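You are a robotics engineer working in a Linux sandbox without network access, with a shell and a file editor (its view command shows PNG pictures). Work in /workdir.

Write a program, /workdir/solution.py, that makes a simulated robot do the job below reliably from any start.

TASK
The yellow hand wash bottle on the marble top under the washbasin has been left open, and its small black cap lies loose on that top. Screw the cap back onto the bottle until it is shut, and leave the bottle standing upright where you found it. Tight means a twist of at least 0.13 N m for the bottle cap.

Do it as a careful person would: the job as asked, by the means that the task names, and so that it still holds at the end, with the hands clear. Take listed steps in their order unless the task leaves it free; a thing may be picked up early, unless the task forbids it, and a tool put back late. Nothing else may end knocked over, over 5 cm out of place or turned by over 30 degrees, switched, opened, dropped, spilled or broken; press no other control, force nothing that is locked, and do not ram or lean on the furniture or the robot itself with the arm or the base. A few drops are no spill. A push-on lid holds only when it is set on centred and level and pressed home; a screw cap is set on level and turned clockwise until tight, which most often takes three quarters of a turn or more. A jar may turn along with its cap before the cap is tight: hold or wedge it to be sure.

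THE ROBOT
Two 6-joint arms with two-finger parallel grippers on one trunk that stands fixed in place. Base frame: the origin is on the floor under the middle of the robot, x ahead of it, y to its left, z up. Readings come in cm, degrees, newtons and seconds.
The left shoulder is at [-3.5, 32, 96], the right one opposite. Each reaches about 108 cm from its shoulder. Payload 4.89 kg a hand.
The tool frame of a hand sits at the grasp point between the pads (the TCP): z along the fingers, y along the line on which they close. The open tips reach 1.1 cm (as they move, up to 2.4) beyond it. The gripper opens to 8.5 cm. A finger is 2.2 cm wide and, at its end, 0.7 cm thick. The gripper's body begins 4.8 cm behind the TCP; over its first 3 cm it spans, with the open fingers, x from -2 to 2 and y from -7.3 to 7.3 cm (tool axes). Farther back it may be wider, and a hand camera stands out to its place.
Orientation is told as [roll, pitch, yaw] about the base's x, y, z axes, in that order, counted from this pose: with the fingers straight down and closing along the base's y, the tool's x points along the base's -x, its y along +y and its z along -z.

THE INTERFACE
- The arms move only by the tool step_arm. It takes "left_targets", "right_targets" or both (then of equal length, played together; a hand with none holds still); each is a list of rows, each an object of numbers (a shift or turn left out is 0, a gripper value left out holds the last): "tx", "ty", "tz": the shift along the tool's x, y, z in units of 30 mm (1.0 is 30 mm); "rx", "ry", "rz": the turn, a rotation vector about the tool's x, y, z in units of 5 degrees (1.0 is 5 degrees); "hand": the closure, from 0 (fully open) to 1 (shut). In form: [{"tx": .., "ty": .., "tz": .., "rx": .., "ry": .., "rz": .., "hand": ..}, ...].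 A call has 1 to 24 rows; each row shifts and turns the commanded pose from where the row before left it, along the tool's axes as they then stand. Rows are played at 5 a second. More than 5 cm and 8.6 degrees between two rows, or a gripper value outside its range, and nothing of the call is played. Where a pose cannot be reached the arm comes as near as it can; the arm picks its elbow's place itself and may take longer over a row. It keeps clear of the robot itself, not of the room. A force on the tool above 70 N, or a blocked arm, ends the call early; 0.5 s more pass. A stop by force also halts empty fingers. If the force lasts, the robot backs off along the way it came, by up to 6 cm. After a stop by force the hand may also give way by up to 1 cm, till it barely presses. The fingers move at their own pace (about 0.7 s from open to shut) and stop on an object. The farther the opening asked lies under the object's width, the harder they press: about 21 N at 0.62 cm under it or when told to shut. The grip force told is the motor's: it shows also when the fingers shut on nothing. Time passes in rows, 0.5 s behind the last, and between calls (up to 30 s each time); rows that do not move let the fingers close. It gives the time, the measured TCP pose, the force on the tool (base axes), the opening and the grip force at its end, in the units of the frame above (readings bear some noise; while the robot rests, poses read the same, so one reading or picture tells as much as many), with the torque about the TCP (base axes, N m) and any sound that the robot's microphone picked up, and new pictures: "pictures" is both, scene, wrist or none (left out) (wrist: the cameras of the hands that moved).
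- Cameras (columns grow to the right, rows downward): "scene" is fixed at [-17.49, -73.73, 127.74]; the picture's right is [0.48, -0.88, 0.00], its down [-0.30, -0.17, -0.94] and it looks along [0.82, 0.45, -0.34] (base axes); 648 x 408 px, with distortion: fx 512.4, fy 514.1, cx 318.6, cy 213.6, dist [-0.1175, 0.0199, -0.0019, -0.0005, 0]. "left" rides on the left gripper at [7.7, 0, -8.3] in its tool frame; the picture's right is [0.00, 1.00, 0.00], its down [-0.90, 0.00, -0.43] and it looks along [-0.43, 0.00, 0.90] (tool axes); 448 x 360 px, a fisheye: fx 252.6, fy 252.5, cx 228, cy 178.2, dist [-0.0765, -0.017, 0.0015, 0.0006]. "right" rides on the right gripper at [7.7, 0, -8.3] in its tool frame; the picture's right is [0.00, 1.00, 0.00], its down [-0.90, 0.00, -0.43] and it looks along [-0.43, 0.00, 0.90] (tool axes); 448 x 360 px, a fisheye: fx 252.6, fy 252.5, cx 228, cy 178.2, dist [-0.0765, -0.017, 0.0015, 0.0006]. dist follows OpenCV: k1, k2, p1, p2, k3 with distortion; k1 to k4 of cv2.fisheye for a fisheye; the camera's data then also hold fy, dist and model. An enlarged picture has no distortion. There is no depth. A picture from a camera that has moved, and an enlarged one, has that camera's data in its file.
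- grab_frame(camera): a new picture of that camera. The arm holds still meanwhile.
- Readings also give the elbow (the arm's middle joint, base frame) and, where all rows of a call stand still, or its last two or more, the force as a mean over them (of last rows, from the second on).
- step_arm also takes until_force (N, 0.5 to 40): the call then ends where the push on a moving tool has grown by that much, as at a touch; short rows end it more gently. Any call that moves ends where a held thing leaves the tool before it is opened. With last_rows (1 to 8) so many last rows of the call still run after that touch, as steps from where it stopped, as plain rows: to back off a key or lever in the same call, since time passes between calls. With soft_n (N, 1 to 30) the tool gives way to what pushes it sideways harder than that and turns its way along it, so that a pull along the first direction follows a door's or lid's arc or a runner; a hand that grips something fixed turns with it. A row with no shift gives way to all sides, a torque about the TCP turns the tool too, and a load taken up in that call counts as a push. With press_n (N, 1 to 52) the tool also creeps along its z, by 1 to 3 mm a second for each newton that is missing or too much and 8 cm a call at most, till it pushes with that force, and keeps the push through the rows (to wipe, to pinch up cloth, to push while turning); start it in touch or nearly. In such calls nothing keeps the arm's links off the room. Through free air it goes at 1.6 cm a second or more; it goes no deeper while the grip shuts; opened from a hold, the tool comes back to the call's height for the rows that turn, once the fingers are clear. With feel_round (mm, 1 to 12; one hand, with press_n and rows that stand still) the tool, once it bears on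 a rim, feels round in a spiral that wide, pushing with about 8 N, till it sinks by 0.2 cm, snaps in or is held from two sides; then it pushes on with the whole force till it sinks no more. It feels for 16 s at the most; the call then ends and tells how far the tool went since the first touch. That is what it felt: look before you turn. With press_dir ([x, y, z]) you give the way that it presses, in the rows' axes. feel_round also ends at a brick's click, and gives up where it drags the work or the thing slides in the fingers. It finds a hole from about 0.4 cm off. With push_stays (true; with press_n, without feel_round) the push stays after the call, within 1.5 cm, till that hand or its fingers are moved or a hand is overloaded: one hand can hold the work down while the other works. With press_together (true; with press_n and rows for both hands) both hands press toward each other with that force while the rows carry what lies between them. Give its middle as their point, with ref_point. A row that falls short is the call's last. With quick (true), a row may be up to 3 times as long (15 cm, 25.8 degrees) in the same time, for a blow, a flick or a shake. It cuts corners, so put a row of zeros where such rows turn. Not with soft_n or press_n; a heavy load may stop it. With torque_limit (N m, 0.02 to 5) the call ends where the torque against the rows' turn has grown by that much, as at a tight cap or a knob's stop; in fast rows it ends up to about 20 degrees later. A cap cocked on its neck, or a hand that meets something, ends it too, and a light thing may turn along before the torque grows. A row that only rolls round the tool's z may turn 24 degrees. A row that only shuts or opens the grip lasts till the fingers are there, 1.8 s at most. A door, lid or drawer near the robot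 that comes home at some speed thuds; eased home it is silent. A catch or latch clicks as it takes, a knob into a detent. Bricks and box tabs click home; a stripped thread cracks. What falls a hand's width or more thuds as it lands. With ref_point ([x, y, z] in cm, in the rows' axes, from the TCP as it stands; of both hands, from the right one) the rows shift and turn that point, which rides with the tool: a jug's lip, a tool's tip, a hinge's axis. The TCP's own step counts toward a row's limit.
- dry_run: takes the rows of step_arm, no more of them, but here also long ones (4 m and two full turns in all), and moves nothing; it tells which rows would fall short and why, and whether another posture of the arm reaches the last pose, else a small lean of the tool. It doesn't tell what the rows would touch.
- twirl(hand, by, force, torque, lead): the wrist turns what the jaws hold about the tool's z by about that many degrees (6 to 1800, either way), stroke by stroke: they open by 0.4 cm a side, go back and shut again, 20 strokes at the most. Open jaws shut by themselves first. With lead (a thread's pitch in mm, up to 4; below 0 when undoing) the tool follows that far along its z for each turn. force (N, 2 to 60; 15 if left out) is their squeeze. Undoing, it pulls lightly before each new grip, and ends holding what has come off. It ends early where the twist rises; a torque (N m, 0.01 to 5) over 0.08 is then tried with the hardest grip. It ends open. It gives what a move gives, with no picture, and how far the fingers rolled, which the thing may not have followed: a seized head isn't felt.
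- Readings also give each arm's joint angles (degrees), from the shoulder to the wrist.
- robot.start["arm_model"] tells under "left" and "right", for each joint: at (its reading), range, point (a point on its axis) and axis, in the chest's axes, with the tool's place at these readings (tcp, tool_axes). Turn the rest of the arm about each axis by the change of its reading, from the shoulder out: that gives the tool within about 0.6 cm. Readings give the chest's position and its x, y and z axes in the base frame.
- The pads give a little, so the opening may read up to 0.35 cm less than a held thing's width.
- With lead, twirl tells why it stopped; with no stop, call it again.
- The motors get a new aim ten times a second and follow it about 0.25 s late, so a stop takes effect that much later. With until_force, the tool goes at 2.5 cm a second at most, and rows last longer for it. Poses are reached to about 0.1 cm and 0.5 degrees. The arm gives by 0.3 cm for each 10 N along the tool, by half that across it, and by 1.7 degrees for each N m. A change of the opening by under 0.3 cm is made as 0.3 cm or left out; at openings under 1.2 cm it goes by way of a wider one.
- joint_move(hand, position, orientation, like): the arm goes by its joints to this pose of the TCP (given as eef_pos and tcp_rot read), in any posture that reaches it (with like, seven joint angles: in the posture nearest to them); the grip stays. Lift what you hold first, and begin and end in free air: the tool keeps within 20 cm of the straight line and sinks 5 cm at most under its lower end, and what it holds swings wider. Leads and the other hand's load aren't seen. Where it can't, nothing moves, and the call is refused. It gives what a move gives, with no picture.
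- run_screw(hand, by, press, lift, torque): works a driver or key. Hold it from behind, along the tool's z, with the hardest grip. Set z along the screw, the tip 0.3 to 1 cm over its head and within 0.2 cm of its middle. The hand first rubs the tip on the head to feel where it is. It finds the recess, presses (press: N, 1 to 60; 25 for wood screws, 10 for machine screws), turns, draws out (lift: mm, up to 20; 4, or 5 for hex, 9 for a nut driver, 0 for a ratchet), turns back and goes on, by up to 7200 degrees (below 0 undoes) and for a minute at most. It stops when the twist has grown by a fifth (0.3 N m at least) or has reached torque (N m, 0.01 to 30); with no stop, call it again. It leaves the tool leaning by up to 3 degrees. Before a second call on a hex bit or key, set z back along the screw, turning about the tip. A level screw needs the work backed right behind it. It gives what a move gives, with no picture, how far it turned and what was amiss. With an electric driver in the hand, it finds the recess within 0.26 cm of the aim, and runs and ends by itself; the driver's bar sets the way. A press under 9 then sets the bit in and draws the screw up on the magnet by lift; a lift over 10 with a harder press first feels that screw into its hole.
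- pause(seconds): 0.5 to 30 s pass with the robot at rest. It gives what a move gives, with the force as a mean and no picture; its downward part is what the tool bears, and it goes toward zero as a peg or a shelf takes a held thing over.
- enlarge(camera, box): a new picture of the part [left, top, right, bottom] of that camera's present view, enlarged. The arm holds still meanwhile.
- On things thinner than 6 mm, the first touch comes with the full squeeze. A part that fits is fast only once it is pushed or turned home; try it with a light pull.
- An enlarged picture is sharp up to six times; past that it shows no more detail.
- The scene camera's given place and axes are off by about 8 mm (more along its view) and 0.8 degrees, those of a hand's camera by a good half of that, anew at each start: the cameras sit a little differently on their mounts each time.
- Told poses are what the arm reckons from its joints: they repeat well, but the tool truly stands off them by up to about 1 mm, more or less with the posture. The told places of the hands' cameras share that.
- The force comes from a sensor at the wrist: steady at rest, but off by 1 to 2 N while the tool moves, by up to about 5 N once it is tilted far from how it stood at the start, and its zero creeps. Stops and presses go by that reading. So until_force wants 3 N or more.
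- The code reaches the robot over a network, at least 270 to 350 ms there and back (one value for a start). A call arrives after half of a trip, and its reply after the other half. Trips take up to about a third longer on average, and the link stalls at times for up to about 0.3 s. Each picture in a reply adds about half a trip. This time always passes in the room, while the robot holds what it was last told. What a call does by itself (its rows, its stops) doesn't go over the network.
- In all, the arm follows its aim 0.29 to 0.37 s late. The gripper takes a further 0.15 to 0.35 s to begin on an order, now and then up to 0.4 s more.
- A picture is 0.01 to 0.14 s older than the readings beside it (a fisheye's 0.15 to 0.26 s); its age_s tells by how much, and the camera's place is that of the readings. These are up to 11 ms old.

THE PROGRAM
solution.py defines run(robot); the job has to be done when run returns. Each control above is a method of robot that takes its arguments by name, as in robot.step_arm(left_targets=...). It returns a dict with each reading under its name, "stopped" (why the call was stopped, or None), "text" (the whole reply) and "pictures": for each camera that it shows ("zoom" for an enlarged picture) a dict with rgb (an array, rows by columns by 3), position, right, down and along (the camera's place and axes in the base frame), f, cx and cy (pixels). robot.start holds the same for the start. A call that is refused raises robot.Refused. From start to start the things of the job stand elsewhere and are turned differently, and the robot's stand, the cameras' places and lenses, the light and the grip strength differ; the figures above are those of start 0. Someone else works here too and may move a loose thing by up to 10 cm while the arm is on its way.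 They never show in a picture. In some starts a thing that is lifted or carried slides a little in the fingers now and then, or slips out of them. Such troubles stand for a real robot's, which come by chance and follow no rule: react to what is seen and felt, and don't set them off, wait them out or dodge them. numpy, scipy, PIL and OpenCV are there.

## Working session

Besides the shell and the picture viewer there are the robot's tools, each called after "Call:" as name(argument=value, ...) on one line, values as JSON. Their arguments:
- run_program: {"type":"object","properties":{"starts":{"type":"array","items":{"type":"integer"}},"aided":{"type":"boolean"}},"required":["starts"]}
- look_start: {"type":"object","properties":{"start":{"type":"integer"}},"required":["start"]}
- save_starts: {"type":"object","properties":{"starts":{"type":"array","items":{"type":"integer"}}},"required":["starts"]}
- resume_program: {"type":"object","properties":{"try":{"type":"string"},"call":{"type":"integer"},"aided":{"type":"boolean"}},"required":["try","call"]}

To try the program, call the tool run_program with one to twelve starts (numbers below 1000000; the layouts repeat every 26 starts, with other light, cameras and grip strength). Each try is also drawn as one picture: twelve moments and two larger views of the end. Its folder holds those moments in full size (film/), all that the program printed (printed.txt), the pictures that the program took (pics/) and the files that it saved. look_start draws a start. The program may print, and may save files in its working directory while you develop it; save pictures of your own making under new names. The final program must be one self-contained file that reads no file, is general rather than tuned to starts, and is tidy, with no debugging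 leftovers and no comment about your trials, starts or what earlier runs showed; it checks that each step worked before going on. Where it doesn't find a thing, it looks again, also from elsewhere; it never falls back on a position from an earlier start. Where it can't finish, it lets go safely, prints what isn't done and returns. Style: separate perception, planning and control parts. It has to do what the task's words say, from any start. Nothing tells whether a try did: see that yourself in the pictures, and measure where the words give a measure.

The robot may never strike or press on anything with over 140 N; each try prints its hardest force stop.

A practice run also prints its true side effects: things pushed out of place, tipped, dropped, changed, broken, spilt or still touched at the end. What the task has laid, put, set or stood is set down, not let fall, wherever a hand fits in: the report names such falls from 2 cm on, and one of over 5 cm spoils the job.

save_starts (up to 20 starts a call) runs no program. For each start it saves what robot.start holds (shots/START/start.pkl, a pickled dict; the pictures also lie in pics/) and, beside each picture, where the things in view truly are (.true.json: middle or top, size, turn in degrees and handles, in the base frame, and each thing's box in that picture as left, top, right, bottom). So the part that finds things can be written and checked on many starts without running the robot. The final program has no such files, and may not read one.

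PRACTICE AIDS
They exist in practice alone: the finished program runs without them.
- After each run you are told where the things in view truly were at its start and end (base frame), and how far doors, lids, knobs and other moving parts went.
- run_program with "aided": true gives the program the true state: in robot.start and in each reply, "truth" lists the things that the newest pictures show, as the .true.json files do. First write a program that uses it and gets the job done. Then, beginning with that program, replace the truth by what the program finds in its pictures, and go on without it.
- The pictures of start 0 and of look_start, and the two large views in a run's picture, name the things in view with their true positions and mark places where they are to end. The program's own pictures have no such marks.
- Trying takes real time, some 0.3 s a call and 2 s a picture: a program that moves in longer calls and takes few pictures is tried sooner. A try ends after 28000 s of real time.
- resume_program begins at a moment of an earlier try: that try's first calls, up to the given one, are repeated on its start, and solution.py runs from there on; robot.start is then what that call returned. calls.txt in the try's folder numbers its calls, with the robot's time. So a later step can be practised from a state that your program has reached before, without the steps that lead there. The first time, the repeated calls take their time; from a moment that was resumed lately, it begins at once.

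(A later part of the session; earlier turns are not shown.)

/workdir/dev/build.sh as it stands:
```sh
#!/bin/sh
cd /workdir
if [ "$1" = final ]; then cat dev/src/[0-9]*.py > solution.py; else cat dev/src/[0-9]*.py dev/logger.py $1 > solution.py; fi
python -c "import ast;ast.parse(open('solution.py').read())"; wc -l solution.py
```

Call:
run_program(starts=[275,301,313,324,326,328], aided=true)

```text
start 275: the program ran to its end; ended at 351 s after 164 calls; force stops 0; side effects: none; picture: runs/038_start275/film.png
truly, at the start (base frame, cm): hand wash bottle middle [81.9, 24.6, 85.0], turned 20.0 degrees
truly, at the end (base frame, cm): hand wash bottle middle [82.0, 23.9, 85.0], turned 19.0 degrees; bar of soap middle [63.0, -37.0, 79.0], turned -90.0 degrees; soap dish middle [63.0, -37.0, 77.8], turned -90.0 degrees; sponge middle [59.0, -62.0, 78.2]; open tin of marble wax middle [72.5, -42.5, 78.1], turned -90.0 degrees; bottle cap middle [82.0, 23.9, 93.0], turned 21.0 degrees
truly, parts that move: tap lever turns from 0 (shut) to 48 (open) degrees: 0 at the start, 0 to 0 on the way, 0 at the end; temperature knob turns from -45 (shut) to 45 (open) degrees: 0 at the start, 0 to 0 on the way, 0 at the end; vanity drawer slides from 0 (shut) to 300 (open) mm: 0 at the start, 0 to 0 on the way, 0 at the end; soap pump slides from 0 (shut) to 13 (open) mm: -0 at the start, -0 to -0 on the way, -0 at the end
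      TRUTH 1 4.4 tle [81.9, 24.6, 85.0] 20.0 1
  2 plan_work left [  1.9 -19.8] [  1.9 -19.8]
      TRUTH 5 17.3 cap [65.0, 25.0, 77.3] 0.0 0
  7 glance ['cap', 'bottle'] [82.511 24.351] [65.166 24.752]
  17 fit_mount cap [65.03 24.96] mount [-0.09  0.23  0.48  0.01  0.09 -0.04] 0.01
  33 fit_mount cap [65.03 24.96] mount [-0.09  0.34  0.62  0.27  0.01 -0.13] 0.012
  45 measure_bottle [81.936 24.54 ] [81.9 24.6]
  57 measure_held_cap [ 0.02 -0.01  2.53] z -15.23
  63 measure_held_cap [-0.01 -0.02  2.5 ] z 1.19
  68 measure_held_cap [ 0.02 -0.02  2.51] z 0.07
  78 measure_held_cap [ 0.01 -0.02  2.52] z 0.06
  85 measure_held_cap [ 0.04 -0.04  2.52] z -0.79
      STOP 126 the twist at the wrist rose to the torque asked for
  132 final_twist 0.22 turned 343 grips 43.5 43.0
The cap is tight at 0.22 N m.
The bottle is shut and stands at its place.
calls 165 time 351.1

start 301: the program ran to its end; ended at 313 s after 152 calls; force stops 0; side effects: none; picture: runs/038_start301/film.png
truly, at the start (base frame, cm): hand wash bottle middle [81.9, 24.6, 85.0], turned 20.0 degrees; bottle cap middle [65.0, 25.0, 77.3], turned 0.0 degrees
truly, at the end (base frame, cm): hand wash bottle middle [81.9, 24.0, 85.0], turned 20.0 degrees; bar of soap middle [63.0, -37.0, 79.0], turned -90.0 degrees; soap dish middle [63.0, -37.0, 77.8], turned -90.0 degrees; sponge middle [59.0, -62.0, 78.2]; open tin of marble wax middle [72.5, -42.5, 78.1], turned -90.0 degrees; bottle cap middle [81.9, 24.0, 93.0], turned 21.0 degrees
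truly, parts that move: temperature knob turns from -45 (shut) to 45 (open) degrees: 0 at the start, 0 to 0 on the way, 0 at the end; vanity drawer slides from 0 (shut) to 300 (open) mm: 0 at the start, 0 to 0 on the way, 0 at the end; tap lever turns from 0 (shut) to 48 (open) degrees: 0 at the start, 0 to 0 on the way, 0 at the end; soap pump slides from 0 (shut) to 13 (open) mm: -0 at the start, -0 to -0 on the way, -0 at the end
      TRUTH 1 4.4 tle [81.9, 24.6, 85.0] 20.0 1
      TRUTH 1 4.4 cap [65.0, 25.0, 77.3] 0.0 0
  2 plan_work left [  1.9 -19.8] [  1.9 -19.8]
  7 glance ['cap', 'bottle'] [82.579 25.235] [65.974 25.587]
  17 fit_mount cap [64.99 25.08] mount [ 0.36  0.65 -0.23 -0.41 -0.05 -0.08] 0.006
  33 fit_mount cap [64.99 25.07] mount [ 0.37  0.54 -0.31 -0.56 -0.   -0.41] 0.013
  45 measure_bottle [81.937 24.664] [81.9 24.6]
  57 measure_held_cap [-0.02  0.03  2.61] z -15.30
  63 measure_held_cap [-0.05  0.03  2.63] z 1.07
  67 measure_held_cap [-0.07  0.04  2.63] z -0.05
  77 measure_held_cap [-0.08  0.03  2.65] z -0.05
  82 measure_held_cap [-0.07  0.03  2.64] z -0.90
      STOP 116 the twist at the wrist rose to the torque asked for
  120 final_twist 0.2 turned 343 grips 43.8 42.9
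The cap is tight at 0.20 N m.
The bottle is shut and stands at its place.
calls 153 time 312.9

start 313: the program ran to its end; ended at 272 s after 115 calls; force stops 0; side effects: none; picture: runs/038_start313/film.png
truly, at the start (base frame, cm): hand wash bottle middle [76.3, 4.5, 85.0], turned 117.0 degrees; bottle cap middle [60.0, 5.0, 77.3], turned 0.0 degrees; tap lever middle [91.0, 32.3, 107.1], turned to 0.0 degrees (shut 0.0, open 48.0)
truly, at the end (base frame, cm): hand wash bottle middle [76.2, 4.4, 85.0], turned 114.0 degrees; bar of soap middle [58.0, -57.0, 79.0], turned -90.0 degrees; soap dish middle [58.0, -57.0, 77.8], turned -90.0 degrees; basin plug middle [71.0, -53.0, 78.1], turned 0.0 degrees
truly, parts that move: tap lever turns from 0 (shut) to 48 (open) degrees: 0 at the start, 0 to 0 on the way, 0 at the end; vanity drawer slides from 0 (shut) to 300 (open) mm: 0 at the start, 0 to 0 on the way, 0 at the end; soap pump slides from 0 (shut) to 13 (open) mm: -0 at the start, -0 to -0 on the way, -0 at the end
      TRUTH 1 4.3 tle [76.3, 4.5, 85.0] 117.0 0
      TRUTH 1 4.3 cap [60.0, 5.0, 77.3] 0.0 0
  2 plan_work left [  1.5 -19.8] [  1.5 -19.8]
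  17 fit_mount cap [59.99  5.06] mount [-0.15 -0.14  0.53  0.03 -0.    0.02] 0.006
  33 fit_mount cap [59.99  5.05] mount [-0.19 -0.09  0.57  0.11  0.05  0.21] 0.008
  47 measure_bottle [76.283  4.523] [76.3  4.5]
  59 measure_held_cap [0.12 0.08 2.73] z -15.27
  65 measure_held_cap [0.1  0.07 2.75] z 1.09
  77 measure_held_cap [0.13 0.07 2.74] z -0.81
      STOP 99 the twist at the wrist rose to the torque asked for
  105 final_twist 0.23 turned 346 grips 27.7 27.0
The cap is tight at 0.23 N m.
The bottle is shut and stands at its place.
calls 116 time 271.8

start 324: the program ran to its end; ended at 282 s after 138 calls; force stops 0; side effects: none; picture: runs/038_start324/film.png
truly, at the start (base frame, cm): hand wash bottle middle [70.8, 24.4, 85.0], turned -94.0 degrees; tap lever middle [86.0, 52.3, 107.1], turned to 0.0 degrees (shut 0.0, open 48.0); temperature knob middle [87.0, 52.3, 112.2], turned to 0.0 degrees (shut -45.0, open 45.0); bottle cap middle [55.0, 25.0, 77.3], turned 0.0 degrees
truly, at the end (base frame, cm): hand wash bottle middle [70.7, 23.9, 85.0], turned -97.0 degrees; bar of soap middle [53.0, -37.0, 79.0], turned -90.0 degrees; soap dish middle [53.0, -37.0, 77.8], turned -90.0 degrees; soap pump middle [78.8, -37.0, 91.9], slid to -0.0 (shut 0.0, open 1.3); open tin of marble wax middle [62.5, -42.5, 78.1], turned -90.0 degrees; basin plug middle [66.0, -33.0, 78.1], turned 0.0 degrees; tap lever middle [86.0, 52.3, 107.1], turned to 0.0 degrees (shut 0.0, open 48.0); temperature knob middle [87.0, 52.3, 112.2], turned to 0.0 degrees (shut -45.0, open 45.0); bottle cap middle [70.7, 23.9, 93.0], turned 21.0 degrees; rinsing beaker middle [65.0, -53.0, 81.0], turned 0.0 degrees
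truly, parts that move: tap lever turns from 0 (shut) to 48 (open) degrees: 0 at the start, 0 to 0 on the way, 0 at the end; temperature knob turns from -45 (shut) to 45 (open) degrees: 0 at the start, 0 to 0 on the way, 0 at the end; soap pump slides from 0 (shut) to 13 (open) mm: -0 at the start, -0 to -0 on the way, -0 at the end
      TRUTH 1 4.3 tle [70.8, 24.4, 85.0] -94.0 0
      TRUTH 1 4.3 cap [55.0, 25.0, 77.3] 0.0 0
  2 plan_work left [ -0.4 -19.8] [ -0.4 -19.8]
  17 fit_mount cap [54.93 25.02] mount [ 0.03  0.05  0.   -0.09  0.06  0.06] 0.011
  32 fit_mount cap [54.93 25.02] mount [-0.07  0.1  -0.07  0.02  0.31  0.03] 0.012
  44 measure_bottle [70.697 24.402] [70.8 24.4]
  56 measure_held_cap [ 0.02 -0.01  2.61] z -15.31
  62 measure_held_cap [0.05 0.06 2.61] z 1.10
  68 measure_held_cap [0.05 0.02 2.6 ] z -0.86
      INHAND 83 160.7 tle [-0.06 -0.05  9.96  0.  ] ['haul', 'tighten']
      TRUTH 102 218.2 tle [66.6, 23.5, 85.0] -97.0 0
      TRUTH 102 218.2 cap [66.5, 23.5, 93.0] 22.0 0
      STOP 102 the twist at the wrist rose to the torque asked for
  108 final_twist 0.23 turned 341 grips 44.9 44.7
The cap is tight at 0.23 N m.
The bottle is shut and stands at its place.
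calls 139 time 281.9

start 326: the program ran to its end; ended at 340 s after 165 calls; force stops 0; side effects: none; picture: runs/038_start326/film.png
truly, at the start (base frame, cm): hand wash bottle middle [96.4, 9.8, 85.0], turned -25.0 degrees; bottle cap middle [70.0, 10.0, 77.3], turned 0.0 degrees
truly, at the end (base frame, cm): hand wash bottle middle [96.5, 9.9, 85.0], turned -25.0 degrees; bar of soap middle [68.0, -52.0, 79.0], turned -90.0 degrees; soap dish middle [68.0, -52.0, 77.8], turned -90.0 degrees
truly, parts that move: tap lever turns from 0 (shut) to 48 (open) degrees: 0 at the start, 0 to 0 on the way, 0 at the end; temperature knob turns from -45 (shut) to 45 (open) degrees: 0 at the start, 0 to 0 on the way, 0 at the end; vanity drawer slides from 0 (shut) to 300 (open) mm: 0 at the start, 0 to 0 on the way, 0 at the end
      TRUTH 1 4.4 tle [96.4, 9.8, 85.0] -25.0 0
      TRUTH 1 4.4 cap [70.0, 10.0, 77.3] 0.0 0
  2 plan_work left [ 11.1 -19.4] [  0.7 -20.9]
  17 fit_mount cap [70.12 10.07] mount [ 0.15  0.   -0.2   0.05  0.13  0.01] 0.006
  49 plan_work left [ -1.6 -20.8] [ -1.6 -20.8]
  61 fit_mount cap [70.11 10.06] mount [ 0.18 -0.13 -0.26 -0.21  0.12  0.  ] 0.006
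  73 measure_bottle [83.839  8.513] [83.7  8.5]
  85 measure_held_cap [-0.15  0.08  2.67] z -15.34
  91 measure_held_cap [-0.18  0.06  2.61] z 1.07
  101 measure_held_cap [-0.15  0.06  2.62] z -0.86
      STOP 123 the twist at the wrist rose to the torque asked for
  129 final_twist 0.23 turned 344 grips 38.6 38.2
The cap is tight at 0.23 N m.
The bottle is shut and stands at its place.
calls 166 time 340.1

start 328: the program ran to its end; ended at 368 s after 163 calls; force stops 0; side effects: none; picture: runs/038_start328/film.png
truly, at the start (base frame, cm): hand wash bottle middle [91.5, 9.5, 85.0], turned 157.0 degrees; tap lever middle [91.0, 37.3, 107.1], turned to 0.0 degrees (shut 0.0, open 48.0); temperature knob middle [92.0, 37.3, 112.2], turned to 0.0 degrees (shut -45.0, open 45.0); bottle cap middle [60.0, 10.0, 77.3], turned 0.0 degrees
truly, at the end (base frame, cm): hand wash bottle middle [91.6, 9.5, 85.0], turned 157.0 degrees; bar of soap middle [58.0, -52.0, 79.0], turned -90.0 degrees; soap dish middle [58.0, -52.0, 77.8], turned -90.0 degrees; open tin of marble wax middle [67.5, -57.5, 78.1], turned -90.0 degrees; basin plug middle [71.0, -48.0, 78.1], turned 0.0 degrees; soap pump middle [83.8, -52.0, 91.9], slid to -0.0 (shut 0.0, open 1.3)
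truly, parts that move: tap lever turns from 0 (shut) to 48 (open) degrees: 0 at the start, 0 to 0 on the way, 0 at the end; temperature knob turns from -45 (shut) to 45 (open) degrees: 0 at the start, 0 to 0 on the way, 0 at the end; soap pump slides from 0 (shut) to 13 (open) mm: -0 at the start, -0 to -0 on the way, -0 at the end; vanity drawer slides from 0 (shut) to 300 (open) mm: 0 at the start, 0 to 0 on the way, 0 at the end
      TRUTH 1 4.3 tle [91.5, 9.5, 85.0] 157.0 0
      TRUTH 1 4.3 cap [60.0, 10.0, 77.3] 0.0 0
  6 glance ['cap', 'bottle'] [92.885  9.624] [60.457  9.989]
  6 plan_work None [ 17.44  -19.744] [-14.99  -19.599]
  21 fit_mount cap [60.07  9.96] mount [ 0.19 -0.22  0.    0.12  0.15 -0.  ] 0.005
  24 plan_work left [ 16.2 -19.8] [  3.8 -20.9]
  53 plan_work left [  3.7 -20.9] [  3.7 -20.9]
  65 fit_mount cap [60.06  9.95] mount [ 0.04 -0.08 -0.1   0.24  0.49  0.6 ] 0.013
  79 measure_bottle [79.155  8.414] [79.   8.4]
  91 measure_held_cap [-0.05  0.01  2.74] z -15.35
  97 measure_held_cap [-0.06 -0.05  2.76] z 0.98
  103 measure_held_cap [-0.09 -0.03  2.73] z -0.88
      STOP 121 the twist at the wrist rose to the torque asked for
  127 final_twist 0.24 turned 340 grips 41.9 41.8
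The cap is tight at 0.24 N m.
The bottle is shut and stands at its place.
calls 164 time 368.2
```

```bash
cd /workdir; sh dev/build.sh final; cp solution.py dev/final_v32.py; awk 'length>120{print FILENAME": "FNR}' solution.py; python -m pyflakes solution.py 2>&1 | head; grep -n -i -E "trial|start [0-9]|debug|pickle|open\(|truth" solution.py
```

```text
1857 solution.py
python3.13: No module named pyflakes
```

Call:
run_program(starts=[520,521,522,523,524,525,526,527,528,529,530,531])

```text
start 520: the program ran to its end; ended at 247 s after 128 calls; force stops 0; side effects: hand wash/cap on the floor; picture: runs/039_start520/film.png
truly, at the start (base frame, cm): hand wash bottle middle [62.2, -62.4, 85.0], turned -111.0 degrees; bottle cap middle [42.4, -42.4, 77.3], turned -45.0 degrees
truly, at the end (base frame, cm): hand wash bottle middle [62.2, -62.2, 85.0], turned -111.0 degrees
truly, parts that move: tap lever turns from 0 (shut) to 48 (open) degrees: 0 at the start, 0 to 0 on the way, 0 at the end; vanity drawer slides from 0 (shut) to 300 (open) mm: 0 at the start, 0 to 0 on the way, 0 at the end; temperature knob turns from -45 (shut) to 45 (open) degrees: 0 at the start, 0 to 0 on the way, 0 at the end
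Setback: the right hand did not arrive (stopped in row 18 (right hand): the held thing left the tool; the commanded pose is now the measured one).
Setback: the cap is not to be seen on the top.
Not done: the cap is not on the bottle.

start 521: the program ran to its end; ended at 244 s after 103 calls; force stops 0; side effects: none; picture: runs/039_start521/film.png
truly, at the start (base frame, cm): hand wash bottle middle [76.3, 4.5, 85.0], turned 117.0 degrees; bottle cap middle [60.0, 5.0, 77.3], turned 0.0 degrees; temperature knob middle [92.0, 32.3, 112.2], turned to 0.0 degrees (shut -45.0, open 45.0)
truly, at the end (base frame, cm): hand wash bottle middle [76.4, 4.6, 85.0], turned 110.0 degrees; bar of soap middle [58.0, -57.0, 79.0], turned -90.0 degrees; soap dish middle [58.0, -57.0, 77.8], turned -90.0 degrees; basin plug middle [71.0, -53.0, 78.1], turned 0.0 degrees
truly, parts that move: temperature knob turns from -45 (shut) to 45 (open) degrees: 0 at the start, 0 to 0 on the way, 0 at the end; vanity drawer slides from 0 (shut) to 300 (open) mm: 0 at the start, 0 to 0 on the way, 0 at the end; tap lever turns from 0 (shut) to 48 (open) degrees: 0 at the start, 0 to 0 on the way, 0 at the end; soap pump slides from 0 (shut) to 13 (open) mm: -0 at the start, -0 to -0 on the way, -0 at the end
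The cap is tight at 0.24 N m.
The bottle is shut and stands at its place.

start 522: the program ran to its end; ended at 323 s after 146 calls; force stops 0; side effects: none; picture: runs/039_start522/film.png
truly, at the start (base frame, cm): hand wash bottle middle [86.9, -1.2, 85.0], turned 45.0 degrees; bottle cap middle [70.0, 0.0, 77.3], turned 0.0 degrees
truly, at the end (base frame, cm): hand wash bottle middle [87.0, -1.2, 85.0], turned 48.0 degrees
truly, parts that move: tap lever turns from 0 (shut) to 48 (open) degrees: 0 at the start, 0 to 0 on the way, 0 at the end; vanity drawer slides from 0 (shut) to 300 (open) mm: 0 at the start, 0 to 0 on the way, 0 at the end
The cap is tight at 0.23 N m.
The bottle is shut and stands at its place.

start 523: the program ran to its end; ended at 324 s after 153 calls; force stops 0; side effects: none; picture: runs/039_start523/film.png
truly, at the start (base frame, cm): hand wash bottle middle [83.3, -6.1, 85.0], turned -24.0 degrees; bottle cap middle [65.0, -5.0, 77.3], turned 0.0 degrees; tap lever middle [96.0, 22.3, 107.1], turned to 0.0 degrees (shut 0.0, open 48.0); temperature knob middle [97.0, 22.3, 112.2], turned to 0.0 degrees (shut -45.0, open 45.0)
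truly, at the end (base frame, cm): hand wash bottle middle [83.4, -6.1, 85.0], turned -23.0 degrees
truly, parts that move: tap lever turns from 0 (shut) to 48 (open) degrees: 0 at the start, 0 to 0 on the way, 0 at the end; temperature knob turns from -45 (shut) to 45 (open) degrees: 0 at the start, 0 to 0 on the way, 0 at the end; vanity drawer slides from 0 (shut) to 300 (open) mm: 0 at the start, 0 to 0 on the way, 0 at the end
The cap is tight at 0.23 N m.
The bottle is shut and stands at its place.

start 524: the program ran to its end; ended at 258 s after 114 calls; force stops 0; side effects: none; picture: runs/039_start524/film.png
truly, at the start (base frame, cm): hand wash bottle middle [70.2, -1.4, 85.0], turned -113.0 degrees; temperature knob middle [87.0, 27.3, 112.2], turned to 0.0 degrees (shut -45.0, open 45.0); bottle cap middle [55.0, 0.0, 77.3], turned 0.0 degrees
truly, at the end (base frame, cm): hand wash bottle middle [70.3, -1.1, 85.0], turned -115.0 degrees; bar of soap middle [53.0, -62.0, 79.0], turned -90.0 degrees; soap dish middle [53.0, -62.0, 77.8], turned -90.0 degrees; tap lever middle [86.0, 27.3, 107.1], turned to 0.0 degrees (shut 0.0, open 48.0); basin plug middle [66.0, -58.0, 78.1], turned 0.0 degrees
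truly, parts that move: temperature knob turns from -45 (shut) to 45 (open) degrees: 0 at the start, 0 to 0 on the way, 0 at the end; soap pump slides from 0 (shut) to 13 (open) mm: -0 at the start, -0 to -0 on the way, -0 at the end; vanity drawer slides from 0 (shut) to 300 (open) mm: 0 at the start, 0 to 0 on the way, 0 at the end; tap lever turns from 0 (shut) to 48 (open) degrees: 0 at the start, 0 to 0 on the way, 0 at the end
The cap is tight at 0.24 N m.
The bottle is shut and stands at its place.

start 525: the program ran to its end; ended at 328 s after 151 calls; force stops 0; side effects: none; picture: runs/039_start525/film.png
truly, at the start (base frame, cm): hand wash bottle middle [81.3, 10.3, 85.0], turned -10.0 degrees; tap lever middle [91.0, 37.3, 107.1], turned to 0.0 degrees (shut 0.0, open 48.0); temperature knob middle [92.0, 37.3, 112.2], turned to 0.0 degrees (shut -45.0, open 45.0); bottle cap middle [60.0, 10.0, 77.3], turned 0.0 degrees
truly, at the end (base frame, cm): hand wash bottle middle [81.5, 9.8, 85.0], turned -9.0 degrees; bar of soap middle [58.0, -52.0, 79.0], turned -90.0 degrees; soap dish middle [58.0, -52.0, 77.8], turned -90.0 degrees; open tin of marble wax middle [67.5, -57.5, 78.1], turned -90.0 degrees; basin plug middle [71.0, -48.0, 78.1], turned 0.0 degrees; soap pump middle [83.8, -52.0, 91.9], slid to -0.0 (shut 0.0, open 1.3)
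truly, parts that move: tap lever turns from 0 (shut) to 48 (open) degrees: 0 at the start, 0 to 0 on the way, 0 at the end; temperature knob turns from -45 (shut) to 45 (open) degrees: 0 at the start, 0 to 0 on the way, 0 at the end; soap pump slides from 0 (shut) to 13 (open) mm: -0 at the start, -0 to -0 on the way, -0 at the end; vanity drawer slides from 0 (shut) to 300 (open) mm: 0 at the start, 0 to 0 on the way, 0 at the end
The cap is tight at 0.23 N m.
The bottle is shut and stands at its place.

start 526: the program ran to its end; ended at 263 s after 130 calls; force stops 0; side effects: none; picture: runs/039_start526/film.png
truly, at the start (base frame, cm): hand wash bottle middle [45.8, -52.7, 85.0], turned -120.0 degrees; bottle cap middle [38.9, -45.9, 77.3], turned -45.0 degrees; tap lever middle [80.1, -48.5, 107.1], turned to 0.0 degrees (shut 0.0, open 48.0); temperature knob middle [80.8, -49.2, 112.2], turned to 0.0 degrees (shut -45.0, open 45.0)
truly, at the end (base frame, cm): hand wash bottle middle [45.3, -52.9, 85.0], turned -120.0 degrees; bottle cap middle [45.3, -52.9, 93.0], turned -57.0 degrees; temperature knob middle [80.8, -49.2, 112.2], turned to 0.0 degrees (shut -45.0, open 45.0)
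truly, parts that move: tap lever turns from 0 (shut) to 48 (open) degrees: 0 at the start, 0 to 0 on the way, 0 at the end; temperature knob turns from -45 (shut) to 45 (open) degrees: 0 at the start, 0 to 0 on the way, 0 at the end; vanity drawer slides from 0 (shut) to 300 (open) mm: 0 at the start, 0 to 0 on the way, 0 at the end
The cap is tight at 0.24 N m.
The bottle is shut and stands at its place.

start 527: the program ran to its end; ended at 393 s after 191 calls; force stops 0; side effects: none; picture: runs/039_start527/film.png
truly, at the start (base frame, cm): hand wash bottle middle [66.6, -69.4, 85.0], turned 99.0 degrees; bottle cap middle [46.0, -45.9, 77.3], turned -45.0 degrees
truly, at the end (base frame, cm): hand wash bottle middle [66.8, -69.4, 85.0], turned 89.0 degrees; bottle cap middle [66.8, -69.4, 93.0], turned -46.0 degrees; tap lever middle [87.2, -48.5, 107.1], turned to 0.0 degrees (shut 0.0, open 48.0); temperature knob middle [87.9, -49.2, 112.2], turned to 0.0 degrees (shut -45.0, open 45.0)
truly, parts that move: tap lever turns from 0 (shut) to 48 (open) degrees: 0 at the start, 0 to 0 on the way, 0 at the end; temperature knob turns from -45 (shut) to 45 (open) degrees: 0 at the start, 0 to 0 on the way, 0 at the end; vanity drawer slides from 0 (shut) to 300 (open) mm: 0 at the start, 0 to 0 on the way, 0 at the end
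The cap is tight at 0.23 N m.
The bottle is shut and stands at its place.

start 528: the program ran to its end; ended at 673 s after 349 calls; force stops 0; side effects: none; picture: runs/039_start528/film.png
truly, at the start (base frame, cm): hand wash bottle middle [79.1, -1.3, 85.0], turned 36.0 degrees; tap lever middle [96.0, 27.3, 107.1], turned to 0.0 degrees (shut 0.0, open 48.0); temperature knob middle [97.0, 27.3, 112.2], turned to 0.0 degrees (shut -45.0, open 45.0)
truly, at the end (base frame, cm): hand wash bottle middle [79.1, -1.0, 85.0], turned 31.0 degrees; bar of soap middle [63.0, -62.0, 79.0], turned -90.0 degrees; soap dish middle [63.0, -62.0, 77.8], turned -90.0 degrees
truly, parts that move: tap lever turns from 0 (shut) to 48 (open) degrees: 0 at the start, 0 to 0 on the way, 0 at the end; temperature knob turns from -45 (shut) to 45 (open) degrees: 0 at the start, 0 to 0 on the way, 0 at the end; vanity drawer slides from 0 (shut) to 300 (open) mm: 0 at the start, 0 to 0 on the way, 0 at the end
Setback: the left hand did not arrive (stopped in row 15 (left hand): the held thing left the tool; the commanded pose is now the measured one).
Setback: the left hand did not arrive (stopped in row 16 (left hand): the held thing left the tool; the commanded pose is now the measured one).
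The cap is tight at 0.24 N m.
The bottle is shut and stands at its place.

start 529: the program ran to its end; ended at 338 s after 148 calls; force stops 0; side effects: none; picture: runs/039_start529/film.png
truly, at the start (base frame, cm): hand wash bottle middle [78.7, -1.5, 85.0], turned -64.0 degrees; tap lever middle [86.0, 27.3, 107.1], turned to 0.0 degrees (shut 0.0, open 48.0); temperature knob middle [87.0, 27.3, 112.2], turned to 0.0 degrees (shut -45.0, open 45.0); bottle cap middle [55.0, 0.0, 77.3], turned 0.0 degrees
truly, at the end (base frame, cm): hand wash bottle middle [78.7, -1.6, 85.0], turned -63.0 degrees; bar of soap middle [53.0, -62.0, 79.0], turned -90.0 degrees; soap dish middle [53.0, -62.0, 77.8], turned -90.0 degrees; tap lever middle [86.0, 27.3, 107.1], turned to 0.0 degrees (shut 0.0, open 48.0); temperature knob middle [87.0, 27.3, 112.2], turned to 0.0 degrees (shut -45.0, open 45.0); soap pump middle [78.8, -62.0, 91.9], slid to -0.0 (shut 0.0, open 1.3); basin plug middle [66.0, -58.0, 78.1], turned 0.0 degrees
truly, parts that move: tap lever turns from 0 (shut) to 48 (open) degrees: 0 at the start, 0 to 0 on the way, 0 at the end; temperature knob turns from -45 (shut) to 45 (open) degrees: 0 at the start, 0 to 0 on the way, 0 at the end; soap pump slides from 0 (shut) to 13 (open) mm: -0 at the start, -0 to -0 on the way, -0 at the end; vanity drawer slides from 0 (shut) to 300 (open) mm: 0 at the start, 0 to 0 on the way, 0 at the end
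The cap is tight at 0.24 N m.
The bottle is shut and stands at its place.

start 530: the program ran to its end; ended at 335 s after 151 calls; force stops 0; side effects: none; picture: runs/039_start530/film.png
truly, at the start (base frame, cm): hand wash bottle middle [85.0, 1.1, 85.0], turned -54.0 degrees; temperature knob middle [92.0, 27.3, 112.2], turned to 0.0 degrees (shut -45.0, open 45.0); soap pump middle [83.8, -62.0, 91.9], slid to -0.0 (shut 0.0, open 1.3); basin plug middle [71.0, -58.0, 78.1], turned 0.0 degrees; bar of soap middle [58.0, -62.0, 79.0], turned -90.0 degrees; soap dispenser middle [86.0, -62.0, 83.0], turned 0.0 degrees; soap dish middle [58.0, -62.0, 77.8], turned -90.0 degrees; bottle cap middle [60.0, 0.0, 77.3], turned 0.0 degrees; hand towel middle [87.5, -36.0, 69.5], its own corners [[88.2, -48.4, 56.5], [89.5, -24.0, 57.1], [86.7, -24.6, 58.4], [86.2, -48.3, 59.1]], 7% lying open; open tin of marble wax middle [67.5, -67.5, 78.1], turned -90.0 degrees
truly, at the end (base frame, cm): hand wash bottle middle [84.8, 1.0, 85.0], turned -59.0 degrees; bar of soap middle [58.0, -62.0, 79.0], turned -90.0 degrees; soap dish middle [58.0, -62.0, 77.8], turned -90.0 degrees
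truly, parts that move: temperature knob turns from -45 (shut) to 45 (open) degrees: 0 at the start, 0 to 0 on the way, 0 at the end; soap pump slides from 0 (shut) to 13 (open) mm: -0 at the start, -0 to -0 on the way, -0 at the end; tap lever turns from 0 (shut) to 48 (open) degrees: 0 at the start, 0 to 0 on the way, 0 at the end
The cap is tight at 0.26 N m.
The bottle is shut and stands at its place.

start 531: the program ran to its end; ended at 221 s after 97 calls; force stops 0; side effects: none; picture: runs/039_start531/film.png
truly, at the start (base frame, cm): hand wash bottle middle [68.0, 5.6, 85.0], turned -127.0 degrees; tap lever middle [91.0, 32.3, 107.1], turned to 0.0 degrees (shut 0.0, open 48.0); temperature knob middle [92.0, 32.3, 112.2], turned to 0.0 degrees (shut -45.0, open 45.0); bottle cap middle [60.0, 5.0, 77.3], turned 0.0 degrees
truly, at the end (base frame, cm): hand wash bottle middle [68.0, 5.9, 85.0], turned -127.0 degrees; bar of soap middle [58.0, -57.0, 79.0], turned -90.0 degrees; soap dish middle [58.0, -57.0, 77.8], turned -90.0 degrees; basin plug middle [71.0, -53.0, 78.1], turned 0.0 degrees
truly, parts that move: tap lever turns from 0 (shut) to 48 (open) degrees: 0 at the start, 0 to 0 on the way, 0 at the end; temperature knob turns from -45 (shut) to 45 (open) degrees: 0 at the start, 0 to 0 on the way, 0 at the end; vanity drawer slides from 0 (shut) to 300 (open) mm: 0 at the start, 0 to 0 on the way, 0 at the end
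The cap is tight at 0.25 N m.
The bottle is shut and stands at its place.
```

View /workdir/runs/039_start520/film.png

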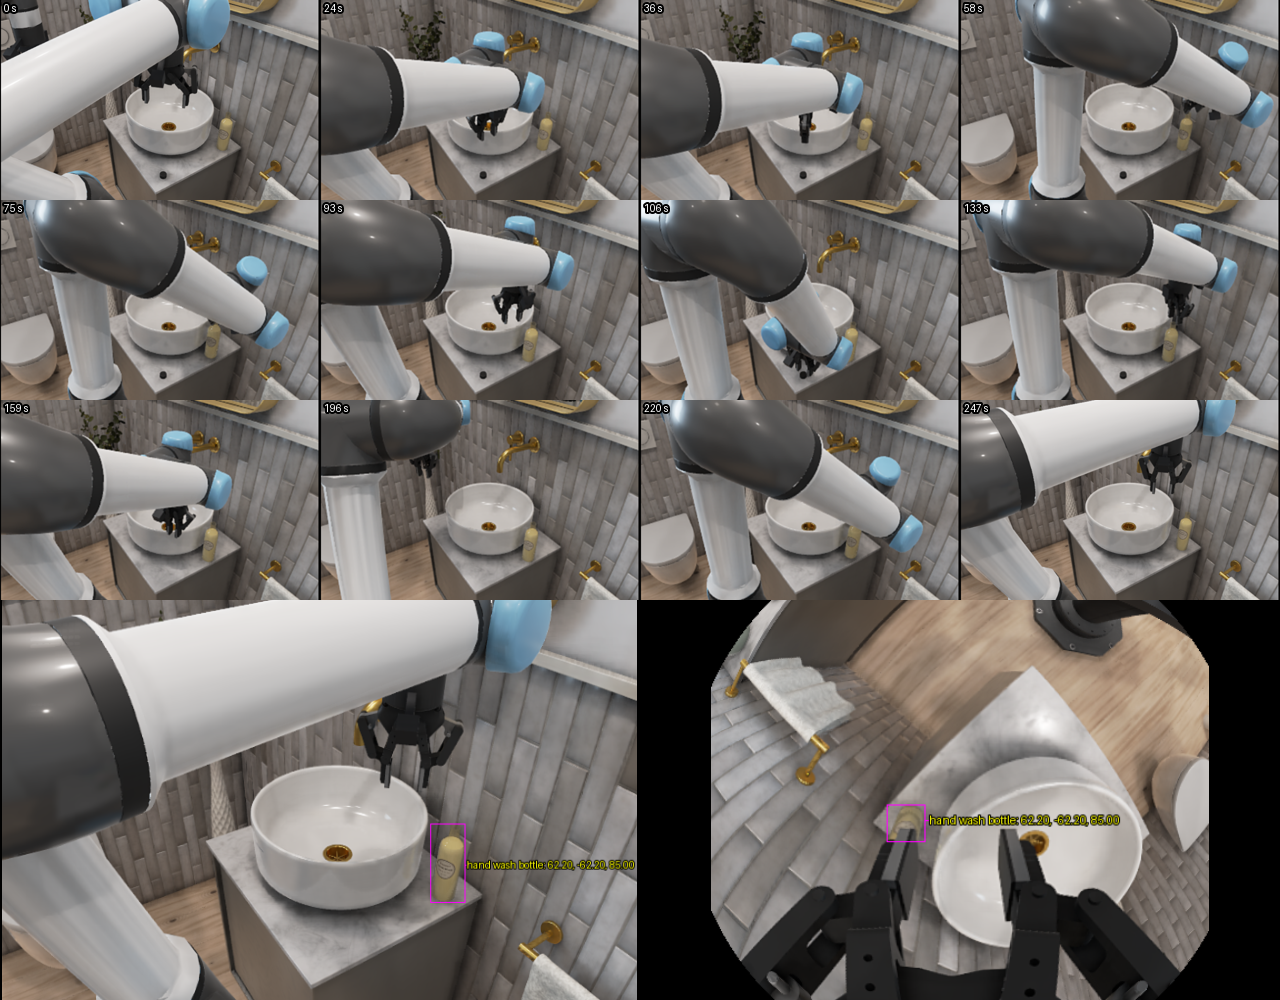

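```bash
cd /workdir; sed -n 75,130p runs/039_start520/calls.txt | tr '\n' ';'; ls runs/039_start520/pics/*.png | xargs -n1 basename | tr '\n' ' '; echo;  ls runs/039_start528/pics/*.png | xargs -n1 basename | tr '\n' ' '; grep -l "left the tool" runs/*/printed.txt; grep -h "INHAND.*cap" runs/*/printed.txt | head -40
```

```text
75 146.1 s enlarge;76 147.4 s step_arm;77 149.5 s step_arm;78 151.4 s step_arm;79 153.1 s step_arm;80 154.4 s pause;81 154.7 s enlarge;82 159.4 s step_arm;83 160.9 s step_arm;84 162.4 s step_arm;85 164.5 s step_arm;86 165.8 s pause;87 166.1 s grab_frame;88 170.1 s step_arm;89 171.4 s pause;90 171.7 s grab_frame;91 176.2 s step_arm;92 177.4 s pause;93 177.8 s grab_frame;94 183.8 s step_arm;95 185.1 s pause;96 185.4 s grab_frame;97 190.2 s step_arm;98 191.5 s pause;99 191.8 s grab_frame;100 196.5 s step_arm;101 197.8 s pause;102 198.1 s grab_frame;103 203.7 s step_arm;104 205.0 s pause;105 205.3 s grab_frame;106 208.2 s step_arm;107 209.5 s pause;108 210.8 s pause;109 211.1 s grab_frame;110 214.1 s step_arm;111 215.8 s step_arm;112 217.1 s step_arm;113 218.4 s pause;114 219.9 s step_arm;115 221.2 s pause;116 222.9 s step_arm;117 224.2 s pause;118 225.9 s step_arm;119 227.2 s pause;120 228.7 s step_arm;121 230.0 s pause;122 232.5 s step_arm;123 234.2 s step_arm;124 235.9 s step_arm;125 241.0 s step_arm;126 242.3 s pause;127 242.6 s grab_frame;128 246.9 s step_arm;000_left.png 000_right.png 000_scene.png 009_right.png 014_zoom.png 018_zoom.png 022_zoom.png 026_right.png 030_right.png 035_right.png 058_right.png 062_right.png 066_zoom.png 069_zoom.png 073_zoom.png 077_right.png 081_zoom.png 084_zoom.png 088_zoom.png 091_right.png 095_zoom.png 102_zoom.png 109_right.png 113_right.png 116_right.png 120_right.png 123_right.png 127_right.png 130_right.png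 135_right.png 155_right.png 
000_left.png 000_right.png 000_scene.png 009_left.png 014_zoom.png 018_zoom.png 022_zoom.png 026_left.png 030_left.png 034_zoom.png 038_zoom.png 041_zoom.png 045_left.png 050_zoom.png 055_zoom.png 059_zoom.png 063_left.png 067_zoom.png 074_zoom.png 081_left.png 085_zoom.png 089_zoom.png 101_left.png 105_zoom.png 108_zoom.png 123_zoom.png 126_zoom.png 140_zoom.png 144_zoom.png 147_left.png 152_zoom.png 155_zoom.png 159_zoom.png 162_left.png 165_left.png 170_zoom.png 173_zoom.png 176_zoom.png 180_left.png 184_zoom.png 189_zoom.png 192_zoom.png 195_left.png 199_zoom.png 205_zoom.png 210_left.png 212_zoom.png 225_zoom.png 232_zoom.png 246_zoom.png 260_zoom.png 268_zoom.png 281_zoom.png 292_zoom.png 305_zoom.png 319_zoom.png 325_zoom.png 332_zoom.png 337_zoom.png 343_zoom.png 357_zoom.png 362_zoom.png 393_left.png runs/019_start3/printed.txt
runs/021_start4/printed.txt
runs/034_start44/printed.txt
runs/039_start520/printed.txt
runs/039_start528/printed.txt
      INHAND 43 95.9 tle [2.87 0.05 8.68 0.  ] ['carry_bottle', 'put_cap_on']
      INHAND 64 132.9 cap [-0.08  0.01  1.9   0.  ] ['pick_cap', 'put_cap_on']
      INHAND 79 154.9 tle [-0.1  -0.04 11.49  0.  ] ['settle', 'set_cap_on']
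      INHAND 81 159.6 tle [-0.13  0.03 10.15  0.  ] ['set_cap_on', 'put_cap_on']
      INHAND 87 168.2 cap [-0.04 -0.01  1.91  0.  ] ['start_thread', 'tighten']
      INHAND 115 226.7 cap [0.03 0.05 0.99 0.  ] ['carry_bottle', 'return_to_bottle']
      INHAND 136 263.1 cap [-0.03  0.05  1.94  0.  ] ['start_thread', 'tighten']
      INHAND 165 311.2 cap [0.01 0.04 1.92 0.  ] ['start_thread', 'tighten']
      INHAND 194 359.8 cap [-0.01  0.05  1.91  0.  ] ['start_thread', 'tighten']
      INHAND 223 407.3 cap [ 0.08 -0.03  1.86  0.  ] ['start_thread', 'tighten']
      INHAND 252 455.3 cap [ 0.12 -0.    1.88  0.  ] ['start_thread', 'tighten']
      INHAND 281 503.4 cap [ 0.09 -0.04  1.86  0.  ] ['start_thread', 'tighten']
      INHAND 310 551.1 cap [0.09 0.06 1.85 0.  ] ['start_thread', 'tighten']
      INHAND 34 67.3 cap [0.04 0.01 1.86 0.1 ] ['pick_cap', 'put_cap_on']
      INHAND 35 69.8 cap [-0.06 -0.01  1.88  0.1 ] ['pick_cap', 'put_cap_on']
      INHAND 36 74.5 cap [-0.2   0.04  1.97  0.3 ] ['travel', 'measure_neck']
      INHAND 51 97.7 tle [-0.12 -0.12 11.7   0.  ] ['settle', 'set_cap_on']
      INHAND 53 102.5 tle [-0.35 -0.03 10.31  0.1 ] ['set_cap_on', 'put_cap_on']
      INHAND 53 102.5 cap [-0.12 -0.04  2.01  0.1 ] ['set_cap_on', 'put_cap_on']
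      INHAND 60 118.0 cap [0.   0.01 1.89 0.1 ] ['start_thread', 'tighten']
      INHAND 69 171.5 cap [0.06 0.05 1.93 0.  ] ['final_twist', 'screw_home']
      INHAND 34 70.0 cap [0.03 0.01 1.72 0.1 ] ['pick_cap', 'put_cap_on']
      INHAND 49 92.3 tle [ 0.05 -0.12 11.31  0.  ] ['settle', 'set_cap_on']
      INHAND 52 97.4 tle [ 0.14 -0.03 10.87  0.  ] ['set_cap_on', 'put_cap_on']
      INHAND 55 100.7 tle [ 0.11 -0.02 11.51  0.  ] ['set_cap_on', 'put_cap_on']
      INHAND 57 104.1 tle [ 0.07 -0.1  10.89  0.  ] ['set_cap_on', 'put_cap_on']
      INHAND 60 107.6 tle [ 0.04 -0.08 11.52  0.  ] ['set_cap_on', 'put_cap_on']
      INHAND 61 109.0 tle [ 0.03 -0.04 11.3   0.  ] ['settle', 'set_cap_on']
      INHAND 64 115.2 tle [ 0.08  0.18 10.08  0.1 ] ['set_cap_on', 'put_cap_on']
      INHAND 70 124.6 cap [0.27 0.02 1.86 0.  ] ['start_thread', 'tighten']
      INHAND 79 145.7 cap [-0.21 -0.03  1.74  0.1 ] ['tighten', 'do']
      INHAND 87 193.3 cap [-0.03  0.    1.85  0.  ] ['final_twist', 'screw_home']
      INHAND 25 58.5 tle [2.84 0.04 8.42 0.1 ] ['carry_bottle', 'put_cap_on']
      INHAND 46 101.5 cap [-0.19 -0.06  1.94  0.  ] ['pick_cap', 'put_cap_on']
      INHAND 61 124.5 tle [ 0.03 -0.1  11.6   0.  ] ['settle', 'set_cap_on']
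      INHAND 70 140.7 tle [-0.09  0.02 10.17  0.  ] ['set_cap_on', 'put_cap_on']
      INHAND 76 150.6 cap [-0.1  -0.    1.87  0.1 ] ['start_thread', 'tighten']
      INHAND 85 173.2 cap [-0.19  0.06  1.93  0.  ] ['tighten', 'do']
      INHAND 93 222.5 cap [-0.06  0.01  1.92  0.  ] ['final_twist', 'screw_home']
      INHAND 113 259.9 cap [0.07 0.01 1.05 0.  ] ['carry_bottle', 'put_bottle_back']
```

```bash
cd /workdir; cat dev/endsheet.py; python dev/endsheet.py dev/b.png $(cd runs; ls -d 039_*)
```

```text
import sys,glob,json,numpy as np,cv2
from PIL import Image,ImageDraw
rows=[]
for run in sys.argv[2:]:
    f=sorted(glob.glob(f'runs/{run}/pics/*_left.png')+glob.glob(f'runs/{run}/pics/*_right.png'),key=lambda p:int(p.split('/')[-1].split('_')[0]))[-1]
    a=Image.open(f).convert('RGB'); ImageDraw.Draw(a).text((4,4),run+' '+f.split('/')[-1],fill=(255,0,0))
    rows.append(np.array(a.resize((560,450),Image.LANCZOS)))
while len(rows)%3: rows.append(rows[0]*0)
Image.fromarray(np.vstack([np.hstack(rows[i:i+3]) for i in range(0,len(rows),3)])).save(sys.argv[1])
```

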